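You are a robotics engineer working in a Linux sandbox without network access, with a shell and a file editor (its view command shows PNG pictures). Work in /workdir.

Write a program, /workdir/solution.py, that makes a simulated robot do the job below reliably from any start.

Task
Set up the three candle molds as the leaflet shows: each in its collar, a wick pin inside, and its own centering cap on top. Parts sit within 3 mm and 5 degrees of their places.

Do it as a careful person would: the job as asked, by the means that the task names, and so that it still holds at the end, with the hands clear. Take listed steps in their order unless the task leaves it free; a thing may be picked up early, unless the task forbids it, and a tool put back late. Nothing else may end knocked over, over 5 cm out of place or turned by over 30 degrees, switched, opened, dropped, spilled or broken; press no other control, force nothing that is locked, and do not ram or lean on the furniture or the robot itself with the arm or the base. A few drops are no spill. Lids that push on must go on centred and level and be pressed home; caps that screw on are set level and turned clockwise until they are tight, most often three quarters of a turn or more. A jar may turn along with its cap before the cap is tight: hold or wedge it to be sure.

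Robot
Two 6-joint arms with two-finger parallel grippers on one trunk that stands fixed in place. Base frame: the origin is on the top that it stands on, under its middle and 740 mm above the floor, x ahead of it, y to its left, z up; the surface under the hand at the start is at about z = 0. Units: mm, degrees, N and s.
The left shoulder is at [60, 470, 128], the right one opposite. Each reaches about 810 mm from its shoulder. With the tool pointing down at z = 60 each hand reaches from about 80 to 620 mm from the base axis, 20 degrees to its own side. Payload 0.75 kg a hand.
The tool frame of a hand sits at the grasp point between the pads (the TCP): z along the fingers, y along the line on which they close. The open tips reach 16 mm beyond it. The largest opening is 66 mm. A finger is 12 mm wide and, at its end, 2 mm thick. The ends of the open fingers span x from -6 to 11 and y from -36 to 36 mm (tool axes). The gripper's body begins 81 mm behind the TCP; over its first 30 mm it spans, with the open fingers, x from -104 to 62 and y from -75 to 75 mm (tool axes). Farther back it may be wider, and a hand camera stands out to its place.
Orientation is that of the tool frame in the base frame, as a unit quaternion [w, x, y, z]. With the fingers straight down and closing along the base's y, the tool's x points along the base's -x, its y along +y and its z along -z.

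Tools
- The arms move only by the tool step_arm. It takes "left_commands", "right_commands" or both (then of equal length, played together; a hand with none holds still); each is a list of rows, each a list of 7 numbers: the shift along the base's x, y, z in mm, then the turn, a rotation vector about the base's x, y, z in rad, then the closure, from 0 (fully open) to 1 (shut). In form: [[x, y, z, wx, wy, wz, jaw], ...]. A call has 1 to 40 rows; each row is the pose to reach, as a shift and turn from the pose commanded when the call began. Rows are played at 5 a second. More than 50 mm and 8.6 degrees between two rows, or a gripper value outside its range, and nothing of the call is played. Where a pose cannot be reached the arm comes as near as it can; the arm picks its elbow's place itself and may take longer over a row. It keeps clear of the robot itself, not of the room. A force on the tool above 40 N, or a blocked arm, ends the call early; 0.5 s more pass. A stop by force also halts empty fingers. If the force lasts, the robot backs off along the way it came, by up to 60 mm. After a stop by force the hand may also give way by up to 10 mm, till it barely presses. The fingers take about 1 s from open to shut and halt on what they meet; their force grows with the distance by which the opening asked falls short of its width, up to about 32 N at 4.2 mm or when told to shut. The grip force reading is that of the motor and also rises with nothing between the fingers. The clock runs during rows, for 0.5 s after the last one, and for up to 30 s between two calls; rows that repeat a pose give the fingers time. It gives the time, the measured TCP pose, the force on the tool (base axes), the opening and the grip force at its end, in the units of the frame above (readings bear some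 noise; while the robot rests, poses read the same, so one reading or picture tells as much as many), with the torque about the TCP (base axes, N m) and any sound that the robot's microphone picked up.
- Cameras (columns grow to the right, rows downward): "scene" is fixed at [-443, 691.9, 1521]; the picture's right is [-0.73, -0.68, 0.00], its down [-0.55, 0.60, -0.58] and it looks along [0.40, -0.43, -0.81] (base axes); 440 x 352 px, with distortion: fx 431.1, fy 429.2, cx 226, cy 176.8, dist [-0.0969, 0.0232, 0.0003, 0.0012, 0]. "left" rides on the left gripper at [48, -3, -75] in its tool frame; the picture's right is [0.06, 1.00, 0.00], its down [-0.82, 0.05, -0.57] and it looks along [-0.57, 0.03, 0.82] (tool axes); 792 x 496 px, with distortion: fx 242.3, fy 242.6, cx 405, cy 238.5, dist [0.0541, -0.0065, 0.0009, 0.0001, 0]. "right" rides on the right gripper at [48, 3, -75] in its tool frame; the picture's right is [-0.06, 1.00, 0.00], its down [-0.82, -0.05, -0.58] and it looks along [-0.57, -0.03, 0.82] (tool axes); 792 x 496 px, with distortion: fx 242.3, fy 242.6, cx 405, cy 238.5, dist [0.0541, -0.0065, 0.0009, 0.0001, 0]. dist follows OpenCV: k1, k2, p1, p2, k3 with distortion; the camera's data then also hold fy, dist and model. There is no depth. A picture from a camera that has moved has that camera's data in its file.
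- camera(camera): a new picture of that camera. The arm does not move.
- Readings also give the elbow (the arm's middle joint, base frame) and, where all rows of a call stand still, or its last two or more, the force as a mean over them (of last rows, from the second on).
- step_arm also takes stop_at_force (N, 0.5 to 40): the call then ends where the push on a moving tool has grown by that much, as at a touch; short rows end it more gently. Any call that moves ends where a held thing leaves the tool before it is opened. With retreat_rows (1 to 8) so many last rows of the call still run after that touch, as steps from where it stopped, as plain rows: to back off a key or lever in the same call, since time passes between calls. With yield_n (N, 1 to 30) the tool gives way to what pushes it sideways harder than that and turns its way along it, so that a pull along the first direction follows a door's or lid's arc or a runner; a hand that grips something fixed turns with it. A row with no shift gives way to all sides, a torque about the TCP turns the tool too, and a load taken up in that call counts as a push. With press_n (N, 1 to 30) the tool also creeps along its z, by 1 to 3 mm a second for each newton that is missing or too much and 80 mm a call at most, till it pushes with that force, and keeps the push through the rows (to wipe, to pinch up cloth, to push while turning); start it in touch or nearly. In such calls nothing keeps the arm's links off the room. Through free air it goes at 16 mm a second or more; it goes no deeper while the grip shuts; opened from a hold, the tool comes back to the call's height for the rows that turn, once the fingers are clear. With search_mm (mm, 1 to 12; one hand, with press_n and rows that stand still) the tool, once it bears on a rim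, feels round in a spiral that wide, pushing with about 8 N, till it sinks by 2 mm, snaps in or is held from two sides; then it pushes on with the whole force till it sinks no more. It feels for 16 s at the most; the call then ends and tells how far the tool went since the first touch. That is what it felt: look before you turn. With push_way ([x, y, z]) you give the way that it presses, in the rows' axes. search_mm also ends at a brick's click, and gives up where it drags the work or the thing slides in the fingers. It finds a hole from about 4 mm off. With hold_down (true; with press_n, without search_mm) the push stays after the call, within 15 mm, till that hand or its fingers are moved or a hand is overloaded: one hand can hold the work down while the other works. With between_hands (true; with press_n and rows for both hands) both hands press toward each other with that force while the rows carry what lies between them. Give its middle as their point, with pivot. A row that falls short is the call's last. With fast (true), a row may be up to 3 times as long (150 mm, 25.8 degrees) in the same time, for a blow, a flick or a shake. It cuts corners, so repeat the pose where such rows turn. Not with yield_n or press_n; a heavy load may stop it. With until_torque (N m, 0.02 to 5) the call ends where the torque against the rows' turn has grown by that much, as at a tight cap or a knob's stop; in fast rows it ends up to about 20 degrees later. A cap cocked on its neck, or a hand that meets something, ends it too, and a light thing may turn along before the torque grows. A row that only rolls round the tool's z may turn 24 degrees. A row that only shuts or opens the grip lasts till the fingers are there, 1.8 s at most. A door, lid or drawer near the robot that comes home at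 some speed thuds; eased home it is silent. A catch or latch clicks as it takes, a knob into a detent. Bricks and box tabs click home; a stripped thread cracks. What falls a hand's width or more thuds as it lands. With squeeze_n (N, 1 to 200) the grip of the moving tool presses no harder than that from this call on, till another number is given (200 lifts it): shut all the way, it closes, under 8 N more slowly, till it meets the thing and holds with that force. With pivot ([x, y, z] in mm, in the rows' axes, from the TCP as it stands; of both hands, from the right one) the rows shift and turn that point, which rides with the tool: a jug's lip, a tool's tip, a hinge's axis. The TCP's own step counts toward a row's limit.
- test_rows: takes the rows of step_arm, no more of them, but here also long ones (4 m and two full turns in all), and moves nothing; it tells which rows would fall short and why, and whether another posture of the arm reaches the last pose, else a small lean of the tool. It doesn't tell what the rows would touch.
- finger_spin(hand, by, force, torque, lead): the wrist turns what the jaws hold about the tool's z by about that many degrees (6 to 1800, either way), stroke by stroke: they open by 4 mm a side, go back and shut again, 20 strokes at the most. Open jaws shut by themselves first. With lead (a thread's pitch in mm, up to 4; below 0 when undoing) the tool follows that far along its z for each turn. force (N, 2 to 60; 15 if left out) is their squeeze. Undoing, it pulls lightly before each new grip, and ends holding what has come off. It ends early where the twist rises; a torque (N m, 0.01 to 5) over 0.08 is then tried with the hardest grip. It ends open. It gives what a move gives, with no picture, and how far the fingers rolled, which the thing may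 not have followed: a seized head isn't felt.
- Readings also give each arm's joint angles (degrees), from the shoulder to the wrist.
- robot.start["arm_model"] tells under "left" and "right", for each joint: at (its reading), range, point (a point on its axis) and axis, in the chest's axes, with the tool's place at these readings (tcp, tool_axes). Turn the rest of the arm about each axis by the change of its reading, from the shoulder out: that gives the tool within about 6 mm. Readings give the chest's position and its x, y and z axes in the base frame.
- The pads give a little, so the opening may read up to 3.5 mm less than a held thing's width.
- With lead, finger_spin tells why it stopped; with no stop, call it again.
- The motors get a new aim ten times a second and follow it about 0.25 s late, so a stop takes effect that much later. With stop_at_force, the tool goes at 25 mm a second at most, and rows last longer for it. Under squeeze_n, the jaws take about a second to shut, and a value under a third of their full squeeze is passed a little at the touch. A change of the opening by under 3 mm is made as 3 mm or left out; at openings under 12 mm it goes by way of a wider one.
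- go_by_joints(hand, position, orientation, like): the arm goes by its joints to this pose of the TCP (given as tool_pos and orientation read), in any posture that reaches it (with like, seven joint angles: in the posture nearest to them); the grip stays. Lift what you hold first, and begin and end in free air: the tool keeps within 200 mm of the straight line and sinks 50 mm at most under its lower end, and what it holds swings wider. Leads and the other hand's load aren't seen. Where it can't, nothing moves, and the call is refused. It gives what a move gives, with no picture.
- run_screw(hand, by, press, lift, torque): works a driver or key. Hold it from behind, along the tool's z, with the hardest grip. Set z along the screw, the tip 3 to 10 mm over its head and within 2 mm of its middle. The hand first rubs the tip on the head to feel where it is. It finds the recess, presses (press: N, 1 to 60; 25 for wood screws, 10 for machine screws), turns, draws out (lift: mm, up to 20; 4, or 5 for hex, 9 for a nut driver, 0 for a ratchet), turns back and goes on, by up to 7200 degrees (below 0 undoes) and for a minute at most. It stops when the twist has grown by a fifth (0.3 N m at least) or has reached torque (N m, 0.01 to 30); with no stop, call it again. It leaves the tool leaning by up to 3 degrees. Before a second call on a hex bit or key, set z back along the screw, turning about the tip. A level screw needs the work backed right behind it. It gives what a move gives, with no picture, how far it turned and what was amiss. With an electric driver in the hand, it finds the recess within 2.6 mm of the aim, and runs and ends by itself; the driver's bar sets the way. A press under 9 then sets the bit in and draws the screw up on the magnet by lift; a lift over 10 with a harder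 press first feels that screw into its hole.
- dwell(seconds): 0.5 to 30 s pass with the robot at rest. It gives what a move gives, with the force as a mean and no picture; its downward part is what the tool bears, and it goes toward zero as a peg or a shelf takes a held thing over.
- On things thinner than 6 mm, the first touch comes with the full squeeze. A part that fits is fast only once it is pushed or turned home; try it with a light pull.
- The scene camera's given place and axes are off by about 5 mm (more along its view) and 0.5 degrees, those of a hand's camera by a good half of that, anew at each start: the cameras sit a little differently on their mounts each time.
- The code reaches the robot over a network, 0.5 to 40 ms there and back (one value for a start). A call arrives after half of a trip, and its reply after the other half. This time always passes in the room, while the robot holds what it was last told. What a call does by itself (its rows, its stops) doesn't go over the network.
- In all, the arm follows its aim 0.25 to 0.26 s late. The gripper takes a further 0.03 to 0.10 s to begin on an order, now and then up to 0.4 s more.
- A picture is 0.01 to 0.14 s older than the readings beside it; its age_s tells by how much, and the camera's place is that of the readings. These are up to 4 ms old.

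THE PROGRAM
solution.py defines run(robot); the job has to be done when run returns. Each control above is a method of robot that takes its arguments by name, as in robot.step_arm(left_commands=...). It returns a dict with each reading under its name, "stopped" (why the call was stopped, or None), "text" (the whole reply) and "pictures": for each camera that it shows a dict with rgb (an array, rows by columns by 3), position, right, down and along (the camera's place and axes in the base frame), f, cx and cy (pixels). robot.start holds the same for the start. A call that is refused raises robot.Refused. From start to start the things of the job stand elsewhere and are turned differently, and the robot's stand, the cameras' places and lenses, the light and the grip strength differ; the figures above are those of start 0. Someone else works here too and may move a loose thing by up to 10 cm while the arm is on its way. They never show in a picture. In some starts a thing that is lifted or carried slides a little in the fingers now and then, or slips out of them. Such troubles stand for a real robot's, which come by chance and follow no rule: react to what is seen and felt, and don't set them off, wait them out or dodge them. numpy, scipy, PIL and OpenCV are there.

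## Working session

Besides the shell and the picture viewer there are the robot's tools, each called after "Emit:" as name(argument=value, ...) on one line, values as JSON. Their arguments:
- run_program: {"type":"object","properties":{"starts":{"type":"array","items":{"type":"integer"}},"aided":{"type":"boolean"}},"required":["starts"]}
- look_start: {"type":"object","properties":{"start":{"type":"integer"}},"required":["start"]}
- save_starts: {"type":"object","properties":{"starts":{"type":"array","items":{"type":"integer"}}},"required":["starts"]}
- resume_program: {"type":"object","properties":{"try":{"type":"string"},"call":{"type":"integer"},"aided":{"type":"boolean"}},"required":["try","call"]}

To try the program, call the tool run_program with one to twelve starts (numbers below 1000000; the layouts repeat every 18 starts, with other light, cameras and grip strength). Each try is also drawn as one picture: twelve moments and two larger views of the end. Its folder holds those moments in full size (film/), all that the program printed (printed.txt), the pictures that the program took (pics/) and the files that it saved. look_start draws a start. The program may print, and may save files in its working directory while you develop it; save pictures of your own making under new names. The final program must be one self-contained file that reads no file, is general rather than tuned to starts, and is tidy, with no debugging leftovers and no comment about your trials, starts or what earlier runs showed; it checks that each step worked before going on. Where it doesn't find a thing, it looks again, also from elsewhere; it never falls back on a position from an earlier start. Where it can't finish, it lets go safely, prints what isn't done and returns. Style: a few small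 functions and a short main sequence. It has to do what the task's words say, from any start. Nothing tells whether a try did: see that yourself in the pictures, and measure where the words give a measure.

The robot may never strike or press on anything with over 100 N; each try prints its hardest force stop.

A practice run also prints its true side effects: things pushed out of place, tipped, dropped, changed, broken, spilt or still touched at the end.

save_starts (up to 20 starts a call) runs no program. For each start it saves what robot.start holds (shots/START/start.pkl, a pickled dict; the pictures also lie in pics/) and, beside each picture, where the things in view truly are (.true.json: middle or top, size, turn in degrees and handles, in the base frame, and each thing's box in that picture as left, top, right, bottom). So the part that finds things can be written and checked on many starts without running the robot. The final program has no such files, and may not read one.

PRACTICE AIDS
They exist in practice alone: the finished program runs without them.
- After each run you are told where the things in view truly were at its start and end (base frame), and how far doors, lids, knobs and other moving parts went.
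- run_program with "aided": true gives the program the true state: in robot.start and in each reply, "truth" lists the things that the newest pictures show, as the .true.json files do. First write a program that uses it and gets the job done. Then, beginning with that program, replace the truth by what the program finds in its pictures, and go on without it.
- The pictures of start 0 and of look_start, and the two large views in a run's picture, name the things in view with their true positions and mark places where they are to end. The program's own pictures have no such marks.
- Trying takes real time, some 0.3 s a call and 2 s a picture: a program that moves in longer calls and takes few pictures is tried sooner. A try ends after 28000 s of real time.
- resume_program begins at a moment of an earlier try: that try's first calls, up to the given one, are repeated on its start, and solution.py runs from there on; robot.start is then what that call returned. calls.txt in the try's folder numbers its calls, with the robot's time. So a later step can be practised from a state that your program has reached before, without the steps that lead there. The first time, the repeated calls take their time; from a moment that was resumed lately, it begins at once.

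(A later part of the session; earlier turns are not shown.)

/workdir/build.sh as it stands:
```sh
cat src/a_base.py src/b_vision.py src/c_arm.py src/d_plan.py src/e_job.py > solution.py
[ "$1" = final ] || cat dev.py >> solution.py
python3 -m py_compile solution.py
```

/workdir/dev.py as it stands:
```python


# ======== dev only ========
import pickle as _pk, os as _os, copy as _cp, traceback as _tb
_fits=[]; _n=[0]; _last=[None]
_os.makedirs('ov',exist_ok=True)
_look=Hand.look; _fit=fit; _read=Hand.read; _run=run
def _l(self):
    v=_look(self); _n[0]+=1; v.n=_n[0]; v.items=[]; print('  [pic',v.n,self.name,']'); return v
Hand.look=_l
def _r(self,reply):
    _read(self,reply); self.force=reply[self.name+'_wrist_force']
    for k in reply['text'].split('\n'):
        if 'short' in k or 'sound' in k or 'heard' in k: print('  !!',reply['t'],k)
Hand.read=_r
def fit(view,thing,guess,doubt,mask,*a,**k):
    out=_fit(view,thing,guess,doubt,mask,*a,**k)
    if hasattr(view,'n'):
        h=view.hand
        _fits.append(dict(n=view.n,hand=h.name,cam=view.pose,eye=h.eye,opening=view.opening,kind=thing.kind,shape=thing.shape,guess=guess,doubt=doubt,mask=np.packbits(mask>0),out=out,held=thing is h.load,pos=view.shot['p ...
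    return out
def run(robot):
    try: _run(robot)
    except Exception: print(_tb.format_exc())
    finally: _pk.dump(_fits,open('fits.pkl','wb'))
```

```bash
cd /workdir; cat runs/006_start4/printed.txt; cat runs/006_start4/calls.txt | cut -c1-260; ls runs/006_start4 runs/006_start4/film runs/006_start4/pics; cat devlib.py
```

```text
  [pic 1 left ]
0.6456223726272583 0.5267203943041777 [ 209.8  -29.9    0.     0.     0.  -135.4] [ 0.   0.1 -0.  -1.9  0.2  0. ]
  [pic 2 right ]
0.6940568089485168 0.6759270552045666 [ 203.3  -15.5   -0.    -0.     0.  -133.9] [-0.   0.1 -0.   5.3  0.7  0. ]
mold round right 1.3893955821167265
  [pic 3 right ]
   first 0.8771286606788635 0.5373670479244256 [ 1.3 -0.6 -2.2 -0.7  0.4 -0.4]
  [pic 4 right ]
   second 0.5783124863487501 [ 0.1 -0.7 -0.4 -0.2  0.  -0.2]
   closed 46.1 [ 4.9 -1.5  0.8 -0.8 -1.5 -1.1]
  [pic 5 right ]
   load 0.47183296219680626 [-0.4  2.9 -0.4 -0.3  0.1  0.3]
  [pic 6 right ]
   load 0.5301100516156052 [ 0.2  0.3 -0.   0.1 -0.1  0.8]
Traceback (most recent call last):
  File "solution.py", line 823, in run
    try: _run(robot)
         ~~~~^^^^^^^
  File "solution.py", line 799, in run
    insert(bench, hand, shape)
    ~~~~~~^^^^^^^^^^^^^^^^^^^^
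  File "solution.py", line 736, in insert
    travel(bench, hand, drawn_in(hand, rise(lift + 22) @ landing @ hand.grip))
    ~~~~~~^^^^^^^^^^^^^^^^^^^^^^^^^^^^^^^^^^^^^^^^^^^^^^^^^^^^^^^^^^^^^^^^^^^^
  File "solution.py", line 678, in travel
    hand.move(*route(hand, goal, bench.points(hand.load)))
    ~~~~~~~~~^^^^^^^^^^^^^^^^^^^^^^^^^^^^^^^^^^^^^^^^^^^^^
  File "solution.py", line 507, in move
    self.follow([tool for start, goal in zip(starts, goals) for tool in self.between(start, goal, pace)], learn)
    ~~~~~~~~~~~^^^^^^^^^^^^^^^^^^^^^^^^^^^^^^^^^^^^^^^^^^^^^^^^^^^^^^^^^^^^^^^^^^^^^^^^^^^^^^^^^^^^^^^^^^^^^^^^^
  File "solution.py", line 499, in follow
    self.play(aims)
    ~~~~~~~~~^^^^^^
  File "solution.py", line 488, in play
    raise Trouble(f"the {self.name} arm stopped: {reply['stopped']}")
<run_path>.Trouble: the right arm stopped: stopped in row 10 (right hand): the held thing left the tool; the commanded pose is now the measured one

1 4.8 s step_arm
2 8.2 s step_arm
3 14.3 s step_arm
4 14.3 s camera
5 21.0 s step_arm
6 26.7 s step_arm
7 26.7 s camera
8 32.9 s step_arm
9 34.2 s step_arm
10 36.8 s step_arm
11 36.8 s camera
12 38.5 s step_arm
13 39.2 s step_arm
14 40.0 s step_arm
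15 40.8 s step_arm
16 41.5 s step_arm
17 42.2 s step_arm
18 42.9 s step_arm
19 43.6 s step_arm
20 44.3 s step_arm
21 44.3 s camera
22 46.1 s step_arm
23 46.8 s step_arm
24 47.6 s step_arm
25 48.3 s step_arm
26 49.0 s step_arm
27 49.7 s step_arm
28 50.4 s step_arm
29 51.1 s step_arm
30 51.8 s step_arm
31 53.3 s step_arm
32 54.4 s step_arm
33 54.4 s camera
34 56.0 s step_arm
35 56.0 s camera
36 59.2 s step_arm
runs/006_start4:
calls.txt
film
film.png
fits.pkl
ov
pics
printed.txt
solution.py

runs/006_start4/film:
00_0s.png
01_8s.png
02_14s.png
03_21s.png
04_27s.png
05_33s.png
06_33s.png
07_39s.png
08_44s.png
09_49s.png
10_54s.png
11_59s.png

runs/006_start4/pics:
000_left.json
000_left.png
000_right.json
000_right.png
000_scene.json
000_scene.png
006_left.json
006_left.png
011_right.json
011_right.png
016_right.json
016_right.png
028_right.json
028_right.png
042_right.json
042_right.png
044_right.json
044_right.png
import numpy as np, pickle
from scipy.spatial.transform import Rotation as Rot
DOWN=np.diag([-1.,1,-1])
def Rz(d): return Rot.from_euler('z',d,degrees=True).as_matrix()
def Ry(d): return Rot.from_euler('y',d,degrees=True).as_matrix()
def quatR(q): return Rot.from_quat([q[1],q[2],q[3],q[0]]).as_matrix()
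class Arm:
    def __init__(s,robot,name,log):
        s.r=robot; s.n=name; s.log=log; s.last=robot.start; s.jaw=0
        s.p=np.array(robot.start[name+'_tool_pos']); s.R=quatR(robot.start[name+'_orientation'])
    def path(s,way,jaw=None,step=35,turn=8,**kw):
        if jaw is not None: s.jaw=jaw
        poses=[]; p0,R0=s.p,s.R
        for p,R in way:
            p=np.array(p,float)
            w=Rot.from_matrix(R@R0.T).as_rotvec()
            n=int(max(1,np.ceil(np.linalg.norm(p-p0)/step),np.ceil(np.degrees(np.linalg.norm(w))/turn)))
            poses+=[(p0+(p-p0)*i/n,Rot.from_rotvec(w*i/n).as_matrix()@R0) for i in range(1,n+1)]
            p0,R0=p,R
        while poses:
            now,poses=poses[:18],poses[18:]
            rows=[[*map(float,p-s.p),*map(float,Rot.from_matrix(R@s.R.T).as_rotvec()),float(s.jaw)] for p,R in now]
            s.last=s.r.step_arm(**{s.n+'_commands':rows},**kw)
            s.p,s.R=now[-1]
            if s.last['stopped']: print('stopped',s.last['stopped']); break
            if 'short' in s.last['text']: print([l for l in s.last['text'].split('\n') if 'short' in l])
        return s.last
    def move(s,p,R=None,**kw): return s.path([(p,s.R if R is None else R)],**kw)
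    def shot(s,tag,cam=None):
        pic=s.r.camera(camera=cam or s.n)
        s.log.append(dict(tag=tag,hand=s.n,cmd=(s.p.copy(),s.R.copy()),pic=pic['pictures'][cam or s.n],truth=pic.get('truth'),read={k:v for k,v in s.last.items() if k not in('pictures','text')}))
```

```bash
cd /workdir; cat layouts.txt | head -80
```

```text
== 0 (352, 440, 3) [-443.   691.9 1521. ] [ 0.3954 -0.4273 -0.8131] 431.1 [-0.0969  0.0232  0.0003  0.0012  0.    ] L [289.5, 20.0, 210.0] R [357.1, -297.6, 246.2] [60.0, 470.0, 0.0] [60.0, -470.0, 0.0] [-0.1, -0.1, 128.2]
    (496, 792, 3) 242.3 405.0 238.5 [ 0.0541 -0.0065  0.0009  0.0001  0.    ] radial
      hexagon centering cap [207.0, 287.0, 8.0] [64.0, 55.0, 16.0] -151.0 0
      hexagon mold [348.0, -363.0, 33.0] [53.0, 46.0, 66.0] 68.0 0
      leaflet [678.0, -87.0, 133.0] [420.0, 193.0, 265.0] -87.0 0
      pouring plate [245.0, -71.0, 11.0] [300.0, 100.0, 21.0] 69.0 0
      round centering cap [481.0, 235.0, 8.0] [55.0, 55.0, 16.0] 58.0 0
      round mold [465.0, -242.0, 33.0] [46.0, 46.0, 66.0] 82.0 0
      square centering cap [473.0, 38.0, 8.0] [55.0, 55.0, 16.0] -9.0 0
      square mold [121.0, -277.0, 33.0] [46.0, 46.0, 66.0] 176.0 0
      wick pin [321.0, -460.0, 51.0] [38.0, 38.0, 101.0] 102.0 0
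      wick pin [407.0, 372.0, 51.0] [38.0, 38.0, 101.0] 5.0 0
      wick pin [453.0, -106.0, 51.0] [38.0, 38.0, 101.0] 159.0 0
== 1 (352, 440, 3) [ 130.7  141.7 1014. ] [ 0.0039 -0.1625 -0.9867] 298.7 [-0.0969  0.0232  0.0003  0.0012  0.    ] L [380.6, 173.2, 210.7] R [363.3, -206.5, 211.8] [60.0, 470.0, 0.0] [60.0, -470.0, 0.0] [-0.1, -0.2, 128.1]
    (496, 792, 3) 242.3 405.0 238.5 [ 0.0541 -0.0065  0.0009  0.0001  0.    ] radial
      hexagon centering cap [424.0, 162.0, 8.0] [64.0, 55.0, 16.0] -9.0 0
      hexagon mold [397.0, -91.0, 33.0] [53.0, 46.0, 66.0] 144.0 0
      leaflet [620.0, -107.0, 133.0] [420.0, 193.0, 265.0] -100.0 0
      pouring plate [240.0, -35.0, 11.0] [300.0, 100.0, 21.0] -99.0 0
      round centering cap [301.0, 190.0, 8.0] [55.0, 55.0, 16.0] -90.0 0
      round mold [433.0, -184.0, 33.0] [46.0, 46.0, 66.0] -48.0 0
      square centering cap [190.0, 214.0, 8.0] [55.0, 55.0, 16.0] -108.0 0
      square mold [286.0, -274.0, 33.0] [46.0, 46.0, 66.0] -5.0 0
      wick pin [113.0, 351.0, 51.0] [38.0, 38.0, 101.0] -124.0 0
      wick pin [119.0, 85.0, 51.0] [38.0, 38.0, 101.0] 92.0 0
      wick pin [410.0, -3.0, 51.0] [38.0, 38.0, 101.0] -151.0 0
== 2 (352, 440, 3) [ 245.1 -607.5  809.6] [-4.000e-04  6.033e-01 -7.975e-01] 350.6 [-0.0969  0.0232  0.0003  0.0012  0.    ] L [318.7, 154.7, 275.2] R [328.1, -132.1, 210.6] [60.0, 470.0, 0.0] [60.0, -470.0, 0.0] [0.1, 0.0, 128.0]
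    (496, 792, 3) 242.3 405.0 238.5 [ 0.0541 -0.0065  0.0009  0.0001  0.    ] radial
      hexagon centering cap [412.0, 312.0, 8.0] [64.0, 55.0, 16.0] 137.0 0
      hexagon mold [299.0, -212.0, 33.0] [53.0, 46.0, 66.0] 172.0 0
      leaflet [638.0, 41.0, 133.0] [420.0, 193.0, 265.0] -70.0 0
      pouring plate [306.0, 58.0, 11.0] [300.0, 100.0, 21.0] -89.0 0
      round centering cap [218.0, 313.0, 8.0] [55.0, 55.0, 16.0] -155.0 0
      round mold [340.0, -349.0, 33.0] [46.0, 46.0, 66.0] 130.0 0
      square centering cap [119.0, 41.0, 8.0] [55.0, 55.0, 16.0] 160.0 0
      square mold [419.0, -57.0, 33.0] [46.0, 46.0, 66.0] -130.0 0
      wick pin [176.0, 188.0, 51.0] [38.0, 38.0, 101.0] 164.0 0
      wick pin [210.0, -152.0, 51.0] [38.0, 38.0, 101.0] 174.0 0
      wick pin [311.0, 420.0, 51.0] [38.0, 38.0, 101.0] -117.0 0
== 3 (352, 440, 3) [-330.1  853.8 1091.2] [ 0.4439 -0.5471 -0.7097] 431.1 [-0.0969  0.0232  0.0003  0.0012  0.    ] L [371.2, 391.1, 270.6] R [409.8, -568.9, 200.5] [60.0, 470.0, 0.0] [60.0, -470.0, 0.0] [0.0, 0.0, 128.1]
    (496, 792, 3) 242.3 405.0 238.5 [ 0.0541 -0.0065  0.0009  0.0001  0.    ] radial
      hexagon centering cap [110.0, 311.0, 8.0] [64.0, 55.0, 16.0] -20.0 0
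      hexagon mold [234.0, -341.0, 33.0] [53.0, 46.0, 66.0] 58.0 0
      pouring plate [304.0, 71.0, 11.0] [300.0, 100.0, 21.0] 84.0 0
      round centering cap [466.0, 268.0, 8.0] [55.0, 55.0, 16.0] 67.0 0
      round mold [294.0, -428.0, 33.0] [46.0, 46.0, 66.0] 129.0 0
      square centering cap [239.0, 487.0, 8.0] [55.0, 55.0, 16.0] 99.0 0
      square mold [441.0, -41.0, 33.0] [46.0, 46.0, 66.0] 126.0 0
      wick pin [140.0, 208.0, 51.0] [38.0, 38.0, 101.0] 88.0 0
      wick pin [175.0, 24.0, 51.0] [38.0, 38.0, 101.0] -6.0 0
      wick pin [433.0, 63.0, 51.0] [38.0, 38.0, 101.0] -43.0 0
== 4 (352, 440, 3) [-244.9  489.5  719.3] [ 0.5333 -0.5163 -0.6701] 358.8 [-0.0969  0.0232  0.0003  0.0012  0.    ] L [380.0, 248.8, 212.2] R [336.7, -112.2, 211.7] [60.0, 470.0, 0.0] [60.0, -470.0, 0.0] [-0.1, 0.2, 128.1]
    (496, 792, 3) 242.3 405.0 238.5 [ 0.0541 -0.0065  0.0009  0.0001  0.    ] radial
      hexagon centering cap [179.0, 335.0, 8.0] [64.0, 55.0, 16.0] 57.0 0
      hexagon mold [423.0, -83.0, 33.0] [53.0, 46.0, 66.0] -97.0 0
      leaflet [670.0, 61.0, 133.0] [420.0, 193.0, 265.0] -79.0 0
      pouring plate [215.0, -23.0, 11.0] [300.0, 100.0, 21.0] -131.0 0
      round centering cap [307.0, 266.0, 8.0] [55.0, 55.0, 16.0] -141.0 0
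      round mold [251.0, -446.0, 33.0] [46.0, 46.0, 66.0] 141.0 0
      square centering cap [424.0, 301.0, 8.0] [55.0, 55.0, 16.0] -98.0 0
      square mold [401.0, -276.0, 33.0] [46.0, 46.0, 66.0] 54.0 0
      wick pin [144.0, 203.0, 51.0] [38.0, 38.0, 101.0] 130.0 0
      wick pin [408.0, 86.0, 51.0] [38.0, 38.0, 101.0] 132.0 0
      wick pin [494.0, 133.0, 51.0] [38.0, 38.0, 101.0] 104.0 0
== 5 (352, 440, 3) [-371.  -642.8 1086.1] [ 0.4523  0.4679 -0.7593] 431.1 [-0.0969  0.0232  0.0003  0.0012  0.    ] L [331.8, 125.0, 236.3] R [320.1, -152.3, 212.5] [60.0, 470.0, 0.0] [60.0, -470.0, 0.0] [0.3, 0.0, 128.0]
    (496, 792, 3) 242.3 405.0 238.5 [ 0.0541 -0.0065  0.0009  0.0001  0.    ] radial
      hexagon centering cap [215.0, 384.0, 8.0] [64.0, 55.0, 16.0] -171.0 0
      hexagon mold [306.0, -341.0, 33.0] [53.0, 46.0, 66.0] 13.0 0
      leaflet [629.0, -34.0, 133.0] [420.0, 193.0, 265.0] -85.0 0
      pouring plate [160.0, 70.0, 11.0] [300.0, 100.0, 21.0] 84.0 0
      round centering cap [358.0, 442.0, 8.0] [55.0, 55.0, 16.0] 146.0 0
      round mold [305.0, -146.0, 33.0] [46.0, 46.0, 66.0] -47.0 0
      square centering cap [368.0, 151.0, 8.0] [55.0, 55.0, 16.0] -9.0 0
      square mold [200.0, -324.0, 33.0] [46.0, 46.0, 66.0] 72.0 0
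      wick pin [322.0, 53.0, 51.0] [38.0, 38.0, 101.0] 153.0 0
      wick pin [410.0, 261.0, 51.0] [38.0, 38.0, 101.0] -142.0 0
      wick pin [435.0, -35.0, 51.0] [38.0, 38.0, 101.0] 41.0 0
== 6 (352, 440, 3) [ -90.9  682.3 1103.4] [ 0.2511 -0.5696 -0.7827] 431.1 [-0.0969  0.0232  0.0003  0.0012  0.    ] L [345.5, 80.3, 210.1] R [368.2, -198.2, 211.5] [60.0, 470.0, 0.0] [60.0, -470.0, 0.0] [0.0, 0.1, 127.9]
    (496, 792, 3) 242.3 405.0 238.5 [ 0.0541 -0.0065  0.0009  0.0001  0.    ] radial
      hexagon centering cap [430.0, 200.0, 8.0] [64.0, 55.0, 16.0] 137.0 0
```

```bash
cd /workdir; cat > solution.py <<'E'
import numpy as np
def run(robot):
    print(robot.start.keys())
    def go(d,n):
        rows=[[d[0]*i/n,d[1]*i/n,d[2]*i/n,0,0,0,1] for i in range(1,n+1)]
        r=robot.step_arm(right_commands=rows)
        print(r['t'],r['right_tool_pos'],r['right_width'],r['right_gripper_force'],r['right_wrist_force'],r['stopped'])
        return r
    for i in range(12):
        r=go((-3,20,0),4)
        if r['stopped']: print(r['text']); break
    robot.camera(camera='right')
E
```

```text
(no output)
```

Emit:
resume_program(try="006_start4", call=35, aided=true)

```text
start 4: the program ran to its end; ended at 61 s after 4 calls; force stops 0; side effects: none; picture: runs/007_start4/film.png
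truly, at the start (base frame, mm): pouring plate middle [215.0, -23.0, 11.0], turned -131.0 degrees; round mold middle [251.0, -446.0, 33.0], turned 141.0 degrees; wick pin middle [494.0, 133.0, 51.0], turned 104.0 degrees; round centering cap middle [307.0, 266.0, 8.0], turned -141.0 degrees; square mold middle [401.0, -276.0, 33.0], turned 54.0 degrees; wick pin middle [144.0, 203.0, 51.0], turned 130.0 degrees; square centering cap middle [424.0, 301.0, 8.0], turned -98.0 degrees; hexagon mold middle [423.0, -83.0, 33.0], turned -97.0 degrees; wick pin middle [408.0, 86.0, 51.0], turned 132.0 degrees; hexagon centering cap middle [179.0, 335.0, 8.0], turned 57.0 degrees; leaflet middle [670.0, 61.0, 133.0], turned -79.0 degrees
truly, at the end (base frame, mm): pouring plate middle [215.0, -23.0, 11.0], turned -131.0 degrees; round mold middle [229.0, -383.0, 33.0], turned 142.0 degrees; wick pin middle [494.0, 133.0, 51.0], turned 104.0 degrees; round centering cap middle [307.0, 266.0, 8.0], turned -141.0 degrees; square mold middle [401.0, -276.0, 33.0], turned 54.0 degrees; wick pin middle [144.0, 203.0, 51.0], turned 130.0 degrees; square centering cap middle [424.0, 301.0, 8.0], turned -98.0 degrees; hexagon mold middle [423.0, -83.0, 33.0], turned -97.0 degrees; wick pin middle [408.0, 86.0, 51.0], turned 132.0 degrees; hexagon centering cap middle [179.0, 335.0, 8.0], turned 57.0 degrees
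dict_keys(['stopped', 'text', 't', 'left_tool_pos', 'left_orientation', 'left_wrist_force', 'left_wrist_torque', 'left_width', 'left_gripper_force', 'left_joint angles', 'left_elbow', 'right_tool_pos', 'right_orientation', 'right_wrist_force', 'right_wrist_torque', 'right_width', 'right_gripper_force', 'right_joint angles', 'right_elbow', 'chest position', 'chest axes', 'taken', 'truth', 'pictures', 'arm_model'])
57.3 [239.4, -429.4, 91.9] 46.1 32.7 [0.9, 0.6, -2.4] None
58.6 [237.0, -408.4, 94.5] 46.1 33.0 [-2.5, -0.9, -1.7] None
60.6 [233.6, -388.2, 94.1] 0.0 24.5 [0.8, 0.4, 0.2] stopped in row 4 (right hand): the held thing left the tool; the commanded pose is now the measured one
t: 60.6
left_tool_pos: [349.8, 477.0, 227.7]
left_orientation: [-0.005, -0.001, 1.0, 0.011]
left_wrist_force: [0.9, -0.6, -0.3]
left_wrist_torque: [0.03, -0.07, -0.03]
left_width: 65.9
left_gripper_force: 0.0
left_joint angles: [-0.5, -12.7, 0.0, 103.9, -1.3, 89.4, -0.5]
left_elbow: [52.1, 470.1, 434.2]
right_tool_pos: [233.6, -388.2, 94.1]
right_orientation: [0.066, -0.169, 0.983, -0.022]
right_wrist_force: [0.8, 0.4, 0.2]
right_wrist_torque: [0.01, -0.06, 0.01]
right_width: 0.0
right_gripper_force: 24.5
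right_joint angles: [30.5, -31.0, 0.0, 145.4, -5.9, 59.6, 13.8]
right_elbow: [-29.0, -523.0, 415.9]
right joints allow a turn about the tool's z of: [160.0, -190.0]
chest position: [-0.1, 0.2, 128.1]
chest axes: [[1.0, 0.0, 0.0], [0.0, 1.0, 0.0], [0.0, 0.0, 1.0]]
stopped in row 4 (right hand): the held thing left the tool; the commanded pose is now the measured one
```

```bash
cd /workdir
sh build.sh
```

```text
(no output)
```

Emit:
run_program(starts=[1,2], aided=true)

```text
start 1: the program ran to its end; ended at 345 s after 331 calls; force stops 0; side effects: none; picture: runs/008_start1/film.png
truly, at the start (base frame, mm): pouring plate middle [240.0, -35.0, 11.0], turned -99.0 degrees; round mold middle [433.0, -184.0, 33.0], turned -48.0 degrees; wick pin middle [410.0, -3.0, 51.0], turned -151.0 degrees; round centering cap middle [301.0, 190.0, 8.0], turned -90.0 degrees; square mold middle [286.0, -274.0, 33.0], turned -5.0 degrees; wick pin middle [113.0, 351.0, 51.0], turned -124.0 degrees; square centering cap middle [190.0, 214.0, 8.0], turned -108.0 degrees; hexagon mold middle [397.0, -91.0, 33.0], turned 144.0 degrees; wick pin middle [119.0, 85.0, 51.0], turned 92.0 degrees; hexagon centering cap middle [424.0, 162.0, 8.0], turned -9.0 degrees; leaflet middle [620.0, -107.0, 133.0], turned -100.0 degrees
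truly, at the end (base frame, mm): pouring plate middle [240.0, -35.0, 11.0], turned -99.0 degrees; round mold middle [255.0, 64.0, 43.0], turned -27.0 degrees; wick pin middle [240.0, -36.0, 65.0], turned -149.0 degrees; round centering cap middle [301.0, 190.0, 8.0], turned -90.0 degrees; square mold middle [239.0, -35.0, 43.0], turned -99.0 degrees; wick pin middle [113.0, 351.0, 51.0], turned -124.0 degrees; square centering cap middle [190.0, 214.0, 8.0], turned -108.0 degrees; hexagon mold middle [224.0, -133.0, 43.0], turned 81.0 degrees; wick pin middle [256.0, 63.0, 65.0], turned 126.0 degrees; hexagon centering cap middle [424.0, 162.0, 8.0], turned -9.0 degrees; leaflet middle [620.0, -107.0, 133.0], turned -100.0 degrees
 left ]
   plate 0.7435253749945475 [ 0.1 -0.5 -0.1  0.1  0.1 -0. ]
   after 0.36907238895165745 [ 1.7 -3.3  6.3 -1.2 -0.6 -0.1]
pin square left 3.193644018188215
  [pic 39 left ]
   first 0.8866281509399414 0.6194289445502228 [-0.  -0.2  2.1  0.3  0.4  0.3]
  [pic 40 left ]
   second 0.6417324008423521 [-0.5  1.9  1.   0.1 -0.2 -0.1]
   closed 2.5 [ 1.9  1.9  2.5  0.3 -0.7  0.1]
  [pic 41 left ]
   load 0.6520229207559982 [-2.6 -1.8  0.9 -0.3  0.6 -0.1]
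  [pic 42 left ]
   load 0.6581666182361565 [ 0.1 -0.2 -0.3  0.3  0.2  0. ]
  [pic 43 left ]
   load 0.6086767421317738 [-0.3  0.2  0.5  0.1  0.2 -0. ]
   plate 0.2545458450444026 [ 3.7  3.7 -3.  -0.2  0.1 -0. ]
  [pic 44 left ]
   load 0.5063031697129684 [-0.1  0.3  1.8 -0.8 -0.6 -0. ]
   plate 0.4237507631229106 [ 0.1 -0.2 -0.2 -0.2 -0.1 -0.1]
   off [-0.7 -0.2 68.6 -0.8 -0.6  0.2]
  [pic 45 left ]
   load 0.5053928648040221 [ 0.1  0.2 -0.3  0.1 -0.2 -0.1]
   plate 0.4444466275803316 [-0.3  0.3 -0.2 -0.1 -0.1 -0. ]
   off [-1.3 -1.  69.6 -0.1 -0.2  0. ]
   down 62 [-1.3  0.4 60.6  0.4  0.4 -0.2] [-1.0, 2.4, -1.0]
   down 50 [-1.9 -0.3 53.7  0.1  0.2 -0.1] [1.3, -7.9, 0.8]
   down 38 [-1.8  1.3 39.   0.1  0.3 -0.1] [-0.1, -2.2, 1.6]
   down 26 [-2.1  0.9 25.7  0.1  0.4  0. ] [0.5, -1.8, 1.2]
   down 14 [-2.1  1.7 13.6  0.3  0.4  0.1] [-0.2, -1.1, 1.1]
   down 2 [-1.6 -0.2  6.6 -0.3  0.3 -0. ] [-0.4, -0.1, 9.6]
   down 0 [-0.9 -1.9  6.5 -0.6  0.1 -0.1] [-0.8, -0.1, 12.5]
   down -2 [-0.2 -2.9  6.5 -1.3 -0.1 -0.3] [0.7, -2.3, 15.4]
   down -4 [ 0.1 -2.7  6.5 -1.2 -0.2 -0. ] [-2.4, 5.9, 7.9]
  [pic 46 left ]
   load 0.220200181191706 [ 0.   1.   0.  -0.1 -0.5  0. ]
   plate 0.5088112519449858 [-0.1 -0.5  0.3 -0.2 -0.   0. ]
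   off [ 0.9 -2.4  6.5 -1.5 -1.   0. ]
  [pic 47 left ]
   plate 0.4647817980396228 [ 0.1  0.3  0.2 -0.1 -0.   0. ]
   after 0.2767498566043913 [ 0.6 -2.4  6.5 -1.4 -1.4  0. ]
pin hexagon left inf
cap round left 0.2438958782414552
Traceback (most recent call last):
  File "solution.py", line 823, in run
    try: _run(robot)
         ~~~~^^^^^^^
  File "solution.py", line 798, in run
    pick(bench, hand, part, goal, lift)
    ~~~~^^^^^^^^^^^^^^^^^^^^^^^^^^^^^^^
  File "solution.py", line 706, in pick
    travel(bench, hand, drawn_in(hand, rise(above + 45) @ thing.pose @ grip))
                                       ~~~~~~~~~~~~~~~~~~~~~~~~~~~~~~^~~~~~
ValueError: matmul: Input operand 1 does not have enough dimensions (has 0, gufunc core with signature (n?,k),(k,m?)->(n?,m?) requires 1)

start 2: the program ran to its end; ended at 356 s after 346 calls; force stops 0; side effects: none; picture: runs/008_start2/film.png
truly, at the start (base frame, mm): pouring plate middle [306.0, 58.0, 11.0], turned -89.0 degrees; round mold middle [340.0, -349.0, 33.0], turned 130.0 degrees; wick pin middle [176.0, 188.0, 51.0], turned 164.0 degrees; round centering cap middle [218.0, 313.0, 8.0], turned -155.0 degrees; square mold middle [419.0, -57.0, 33.0], turned -130.0 degrees; wick pin middle [311.0, 420.0, 51.0], turned -117.0 degrees; square centering cap middle [119.0, 41.0, 8.0], turned 160.0 degrees; hexagon mold middle [299.0, -212.0, 33.0], turned 172.0 degrees; wick pin middle [210.0, -152.0, 51.0], turned 174.0 degrees; hexagon centering cap middle [412.0, 312.0, 8.0], turned 137.0 degrees; leaflet middle [638.0, 41.0, 133.0], turned -70.0 degrees
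truly, at the end (base frame, mm): pouring plate middle [306.0, 58.0, 11.0], turned -89.0 degrees; round mold middle [340.0, -349.0, 33.0], turned 130.0 degrees; wick pin middle [307.0, 57.0, 65.0], turned -153.0 degrees; round centering cap middle [218.0, 313.0, 8.0], turned -155.0 degrees; square mold middle [307.0, 58.0, 43.0], turned -179.0 degrees; wick pin middle [305.0, 157.0, 61.0], turned -136.0 degrees; square centering cap middle [119.0, 41.0, 8.0], turned 160.0 degrees; hexagon mold middle [307.0, -42.0, 43.0], turned 152.0 degrees; wick pin middle [287.0, -40.0, 127.0], turned 142.0 degrees; hexagon centering cap middle [412.0, 312.0, 8.0], turned 137.0 degrees
8 left ]
   plate 0.6627250364284999 [ 0.1  0.7 -0.1 -0.   0.   0.1]
   after 0.41431605760141815 [ 0.1 -0.5  3.5 -1.3 -1.2 -0. ]
pin hexagon right 0.5959654347923794
  [pic 39 right ]
   first 0.890103280544281 0.5951402882189247 [-0.8 -1.1  1.7 -0.7  0.3  0.2]
  [pic 40 right ]
   second 0.7083511128337359 [-0.8 -1.   1.8 -0.  -0.2  0.1]
   closed 2.9 [-0.1 -0.8 -3.1 -0.6 -0.2  0.1]
  [pic 41 right ]
   load 0.617434057596401 [-1.  -1.1 -0.4 -0.4  0.4  0.1]
  [pic 42 right ]
   load 0.6545255817908704 [-0.3  0.2 -2.1 -0.4  0.6 -0. ]
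  [pic 43 right ]
   load 0.4951181648201982 [-0.   0.   0.  -0.   0.4 -0. ]
   plate 0.3037095776257024 [  7.7 -10.7  -4.    0.7   0.2   1.9]
  [pic 44 right ]
   load 0.51656100808827 [-0.2  1.9  0.7  0.7  0.5 -0. ]
   plate 0.3130176541413426 [-0.1 -0.7 -0.1  0.3 -0.   0. ]
   off [-0.7  1.  67.8  0.4  0.7  0.1]
  [pic 45 right ]
   load 0.49897609925768927 [ 0.9  1.6  0.8  0.3  0.1 -0. ]
   plate 0.29296074483028656 [-0.  -0.  -0.1  0.3 -0.   0.1]
   off [ 0.4  1.5 68.3  0.1  0.4  0. ]
   down 62 [-4.3 -2.  62.8  0.2  0.1  0.1] [0.3, 5.1, 19.6]
   down 50 [-0.5  0.9 55.4  0.7  0.2  0. ] [-0.9, 4.1, 19.6]
   down 38 [-1.3  0.8 40.9  0.5  0.1  0.2] [-1.7, 1.7, 19.1]
   down 26 [ 1.1  1.9 30.4  0.9  0.   0.1] [0.0, 4.9, 19.9]
   down 14 [ 0.2  1.2 19.1  0.9 -0.1  0. ] [0.7, 3.0, 19.9]
   down 2 [ 2.1  1.8  7.5  0.7 -0.1 -0.2] [-1.1, 2.2, 19.0]
   down 0 [ 1.3  0.3  2.8  0.6 -0.2 -0.2] [2.0, 2.9, 19.9]
   down -2 [ 1.2  0.7  2.5  0.5 -0.2  0. ] [-2.3, -6.3, 16.9]
   down -4 [ 0.9  0.8  0.1  0.6 -0.3  0.2] [1.8, 2.0, 19.8]
  [pic 46 right ]
   load 0.049999080145844164 [ 0.8 -0.1  0.2 -0.   0.   0. ]
   plate 0.17398179813884823 [ 0.2  1.  -0.2 -0.   0.1 -0.3]
   off [ 1.1  0.7  0.3  0.5 -0.3  0.5]
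  [pic 47 right ]
   plate 0.13250465953256207 [-0.3 -0.2 -0.   0.2  0.  -0.1]
   after 0.09940757904218796 [ 0.4  0.9  0.3  0.3 -0.6  0.5]
cap round left 0.3784726059077098
Traceback (most recent call last):
  File "solution.py", line 823, in run
    try: _run(robot)
         ~~~~^^^^^^^
  File "solution.py", line 798, in run
    pick(bench, hand, part, goal, lift)
    ~~~~^^^^^^^^^^^^^^^^^^^^^^^^^^^^^^^
  File "solution.py", line 706, in pick
    travel(bench, hand, drawn_in(hand, rise(above + 45) @ thing.pose @ grip))
                                       ~~~~~~~~~~~~~~~~~~~~~~~~~~~~~~^~~~~~
ValueError: matmul: Input operand 1 does not have enough dimensions (has 0, gufunc core with signature (n?,k),(k,m?)->(n?,m?) requires 1)
```

```bash
cd /workdir; head -190 runs/008_start1/printed.txt | grep -v pic
```

```text
0.7404038906097412 0.6330456144402581 [ 239.5  -40.3    0.     0.     0.  -100.7] [ 0.   0.1 -0.1 -2.2 -1.1 -0. ]
0.7233874797821045 0.6588642336202147 [257.3 -41.7   0.    0.   -0.  -97.8] [-0.  -0.2  0.1 -3.6 -2.1  0. ]
mold round right 1.9113110882074311
   first 0.8502900004386902 0.5644707336626874 [ 1.9 -1.3 -2.3 -0.7 -0.2  0.5]
   second 0.49716191388138825 [-0.3 -0.3 -0.   0.   0.1  0.2]
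   closed 46.2 [ 0.6 -1.2 -0.5 -0.  -0.1  0.2]
   load 0.45529796655155863 [-1.3  0.5 -1.4 -0.1  0.3 -0.1]
   load 0.4388705292721484 [ 0.9  0.1 -0.1  0.1 -0.7  0.1]
   load 0.5326811457002497 [-1.3 -0.9  0.5 -0.8  0.9 -0.4]
   plate 0.3832925596275111 [-2.8  0.5  1.7 -0.6  0.  -0. ]
   load 0.48448839946346134 [-0.3  0.7 -0.   0.8  0.3  0.3]
   plate 0.3632394789833777 [ 0.8 -0.1  0.4  0.   0.  -0.2]
   off [-2.2 -0.4  9.2  0.3  0.8  0.3]
   load 0.5182970737284264 [ 1.3  0.5 -0.2  0.3 -1.1 -0.3]
   plate 0.4075053282995911 [-0.6 -0.4  0.2  0.1  0.  -0. ]
   off [ 0.6 -1.3 15.2  0.1 -0.8 -0. ]
   down 10 [-0.9 -0.6  7.4 -0.1  0.1  0.3] [1.6, 3.1, 0.2]
   down 6 [-1.  -0.1  7.   0.   0.1  0.4] [-2.5, -5.1, -0.5]
   down 2 [-0.1  0.5  2.1  0.2 -0.3  0.3] [0.6, 1.6, 1.8]
   down 0 [ 0.   0.4  1.   0.2 -0.2  0.2] [-2.5, -6.5, -0.8]
   down -2 [-0.4  0.4  0.4  0.1 -0.1  0.2] [-2.5, -5.3, -0.7]
   down -4 [ 0.3  0.9 -0.9  0.3 -0.4  0.2] [-0.3, 1.3, 8.5]
   load 0.4949853400707249 [-0.6 -0.6  0.1 -0.5  0.5 -0.1]
   plate 0.3589289951436301 [-0.   0.  -0.1  0.   0.  -0. ]
   off [-0.2  0.  -0.8 -0.3  0.3  0.1]
   plate 0.34603887935535793 [-0.1  0.8  0.1  0.1 -0.1 -0. ]
   after 0.6345193305451102 [-0.4 -0.2 -0.7 -0.2 -0.1  0.3]
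mold square right 0.9093215767454885
   first 0.8504306674003601 0.7150177386073492 [ 2.5  1.3 -2.2  0.2 -0.4 -3.9]
   second 0.6156471885201618 [-0.1  0.6 -0.1 -0.2 -0.4 -0.1]
   closed 45.3 [ 2.1 -2.4 -1.4 -0.5 -0.6 -0.7]
   load 0.5270846330321777 [-2.7 -0.3 -0.6 -0.1  0.   0.1]
   load 0.5178914901442606 [-0.3  0.1 -0.   0.1  0.4  0.1]
   load 0.6006269399384219 [-0.3  0.   0.1  0.   0.3  0.3]
   plate 0.6418464786109396 [ 3.1 -8.2  2.4 -0.3  0.2  0. ]
   load 0.5815431050284425 [ 0.2  0.  -0.   0.  -0.2  0. ]
   plate 0.6289563883090274 [ 0.  -0.6  0.8 -0.2 -0.   0.1]
   off [ 1.1  0.2 13.8  0.3 -0.6  0.3]
   load 0.5795053734133403 [ 0.1  0.  -0.1 -0.  -0.2 -0.2]
   plate 0.6443417676515888 [ 0.2  0.2  0.3  0.   0.  -0. ]
   off [ 1.6  1.3 15.   0.2 -0.2 -0.1]
   down 10 [ 1.4  2.1 10.1  0.1 -0.3  0.2] [0.6, 0.8, 0.7]
   down 6 [-0.1  0.   5.5  0.3 -0.  -0.8] [1.0, 1.0, 0.3]
   down 2 [-0.   0.8  2.6  0.2  0.1 -0.1] [-0.3, 2.6, 2.3]
   down 0 [ 0.2  0.7  0.4  0.1 -0.1 -0.1] [-2.2, 0.9, 0.7]
   down -2 [-0.  -0.1 -1.8  0.1  0.1 -0.2] [1.4, 1.0, 9.1]
   down -4 [ 0.1 -0.2 -1.8  0.1 -0.1 -0. ] [-1.1, 2.2, 11.5]
   load 0.47509679324801535 [ 0.1  0.1  0.1  0.1 -0.1  0.1]
   plate 0.6271996172348205 [-0.4  0.1 -0.6  0.  -0.   0. ]
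   off [ 0.4  0.2 -1.2  0.1 -0.1  0.1]
   plate 0.6423683910491769 [ 0.3  0.1  0.5 -0.1  0.1 -0.1]
   after 0.6360473825033877 [ 0.2  0.5 -1.4  0.4  0.   0.1]
mold hexagon right 1.382854126656357
   first 0.8033835887908936 0.620547776668371 [ 2.1 -0.6 -2.5 -0.4  0.1 -4.7]
   second 0.6281561242610704 [-0.5 -0.2 -0.1  0.1  0.1 -0.2]
   closed 45.3 [ 1.1 -1.8  0.6 -0.2 -0.5  0.1]
   load 0.5322559951633491 [-1.4  1.5  0.2  0.1 -0.3 -0.2]
   load 0.6156864421701755 [ 0.  -0.1  0.4 -0.1 -0.1 -0.1]
   load 0.5687537157769557 [ 0.  -0.1  0.2 -0.  -0.   0.1]
   plate 0.6118239668599523 [-1.  -4.7  0.7  0.1  0.3  0. ]
   load 0.5727344446036253 [ 0.1  0.  -0.   0.  -0.  -0.1]
   plate 0.44315319954359367 [-0.6  0.1  0.5  0.1 -0.1  0. ]
   off [-0.7  0.5 15.3  0.2  0.   0.4]
   load 0.5957416995359874 [-0.1  0.   0.   0.   0.1  0. ]
   plate 0.4629104267119186 [-0.2 -0.   0.6  0.  -0.  -0. ]
   off [ 0.3  0.2 15.1  0.2  0.3 -0.2]
   down 10 [-0.1 -0.8 10.3 -0.2  0.3 -0.2] [0.9, -0.1, 0.4]
   down 6 [ 0.3 -1.   7.5 -0.4 -0.  -0.1] [0.4, 0.1, 1.2]
   down 2 [-0.1 -0.4  2.8 -0.3 -0.1 -0.1] [1.0, 1.4, 1.3]
   down 0 [ 0.2 -0.3  2.3 -0.3 -0.1 -0.1] [-0.2, 0.8, 1.4]
   down -2 [ 0.5  0.3 -0.8 -0.5 -0.1 -0.5] [-0.2, 0.1, 5.8]
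   down -4 [ 0.3  0.8 -0.9  0.  -0.2  0.1] [3.9, 3.9, 0.9]
   load 0.48523981937341426 [ 0.   0.4 -0.2  0.3  0.1  0. ]
   plate 0.3568423385258347 [-0.1  0.   0.1  0.1  0.1  0. ]
   off [ 0.4  0.8 -1.1  0.2 -0.1  0.2]
   plate 0.5949387054998957 [ 0.2  0.1  0.  -0.2  0.  -0. ]
   after 0.5771056848189624 [ 0.4  0.9 -1.2  0.2 -0.1  0.1]
pin round left 0.46423551421846904
   first 0.8901786208152771 0.5570512623622911 [-0.2  0.3  1.6  0.3  0.1 -0.4]
   second 0.6114562203523022 [-0.3  0.8  1.2 -0.2 -0.  -0. ]
   closed 2.8 [-0.5  1.3 -0.9  0.2  0.2 -0.1]
   load 0.6192818059587606 [-1.   1.7 -0.3  0.1  0.  -0. ]
   load 0.6113820873428798 [-0.  -0.  -0.2  0.2  0.2 -0.1]
   load 0.4544210833584755 [-0.2 -0.1  0.1 -0.3 -0.2 -0. ]
   plate 0.7291666666609905 [  1.2 -11.5  -4.2   0.1   0.2  -3. ]
   load 0.3501233347565411 [-0.1 -0.   1.1 -0.1 -0.  -0. ]
   plate 0.7560810975205219 [ 0.3 -0.2 -0.   0.3 -0.1 -0. ]
   off [-0.2  0.4 68.5 -0.1  0.1 -0.1]
   load 0.3681015803097242 [-0.2  0.   1.  -0.2 -0.2  0. ]
   plate 0.7453779012354521 [ 0.3  0.4  0.4  0.2 -0.1  0. ]
   off [-0.1 -0.  67.2 -0.1 -0.2 -0.2]
   down 62 [ 0.1  0.1 63.5 -0.1  0.1  0.1] [0.4, -0.7, 2.6]
   down 50 [ 0.6  0.6 52.1 -0.1  0.1  0. ] [0.9, -1.2, 1.7]
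   down 38 [ 0.7  1.3 40.3 -0.1  0.   0. ] [0.9, -1.9, 2.3]
   down 26 [ 0.7  1.3 27.2 -0.1  0.   0.1] [0.3, -2.2, 2.0]
   down 14 [ 0.4  1.  16.1 -0.2  0.1  0.2] [1.1, -1.5, 1.4]
   down 2 [-0.1 -0.   6.5 -0.5  0.2 -0.1] [0.5, -1.6, 11.3]
   down 0 [-0.3 -0.5  6.5 -0.5  0.2 -0.1] [1.6, -2.0, 15.3]
   down -2 [-0.4 -1.2  6.4 -0.7  0.2 -0.2] [0.1, -2.5, 16.9]
   down -4 [-0.5 -2.2  5.7 -1.3  0.3 -0.2] [1.2, -2.4, 18.3]
   load 0.47304168759123255 [ 2.  -0.3  0.8 -0.  -0.9  0. ]
   plate 0.6234900356061434 [-0.3  0.3  0.3  0.2 -0.2  0. ]
   off [ 1.3 -2.8  6.2 -1.1 -0.6 -0.1]
   plate 0.7435253749945475 [ 0.1 -0.5 -0.1  0.1  0.1 -0. ]
   after 0.36907238895165745 [ 1.7 -3.3  6.3 -1.2 -0.6 -0.1]
pin square left 3.193644018188215
   first 0.8866281509399414 0.6194289445502228 [-0.  -0.2  2.1  0.3  0.4  0.3]
   second 0.6417324008423521 [-0.5  1.9  1.   0.1 -0.2 -0.1]
   closed 2.5 [ 1.9  1.9  2.5  0.3 -0.7  0.1]
   load 0.6520229207559982 [-2.6 -1.8  0.9 -0.3  0.6 -0.1]
   load 0.6581666182361565 [ 0.1 -0.2 -0.3  0.3  0.2  0. ]
   load 0.6086767421317738 [-0.3  0.2  0.5  0.1  0.2 -0. ]
   plate 0.2545458450444026 [ 3.7  3.7 -3.  -0.2  0.1 -0. ]
   load 0.5063031697129684 [-0.1  0.3  1.8 -0.8 -0.6 -0. ]
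   plate 0.4237507631229106 [ 0.1 -0.2 -0.2 -0.2 -0.1 -0.1]
   off [-0.7 -0.2 68.6 -0.8 -0.6  0.2]
   load 0.5053928648040221 [ 0.1  0.2 -0.3  0.1 -0.2 -0.1]
   plate 0.4444466275803316 [-0.3  0.3 -0.2 -0.1 -0.1 -0. ]
   off [-1.3 -1.  69.6 -0.1 -0.2  0. ]
   down 62 [-1.3  0.4 60.6  0.4  0.4 -0.2] [-1.0, 2.4, -1.0]
   down 50 [-1.9 -0.3 53.7  0.1  0.2 -0.1] [1.3, -7.9, 0.8]
   down 38 [-1.8  1.3 39.   0.1  0.3 -0.1] [-0.1, -2.2, 1.6]
   down 26 [-2.1  0.9 25.7  0.1  0.4  0. ] [0.5, -1.8, 1.2]
   down 14 [-2.1  1.7 13.6  0.3  0.4  0.1] [-0.2, -1.1, 1.1]
   down 2 [-1.6 -0.2  6.6 -0.3  0.3 -0. ] [-0.4, -0.1, 9.6]
   down 0 [-0.9 -1.9  6.5 -0.6  0.1 -0.1] [-0.8, -0.1, 12.5]
   down -2 [-0.2 -2.9  6.5 -1.3 -0.1 -0.3] [0.7, -2.3, 15.4]
   down -4 [ 0.1 -2.7  6.5 -1.2 -0.2 -0. ] [-2.4, 5.9, 7.9]
   load 0.220200181191706 [ 0.   1.   0.  -0.1 -0.5  0. ]
   plate 0.5088112519449858 [-0.1 -0.5  0.3 -0.2 -0.   0. ]
   off [ 0.9 -2.4  6.5 -1.5 -1.   0. ]
   plate 0.4647817980396228 [ 0.1  0.3  0.2 -0.1 -0.   0. ]
   after 0.2767498566043913 [ 0.6 -2.4  6.5 -1.4 -1.4  0. ]
pin hexagon left inf
cap round left 0.2438958782414552
Traceback (most recent call last):
  File "solution.py", line 823, in run
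    try: _run(robot)
         ~~~~^^^^^^^
  File "solution.py", line 798, in run
```

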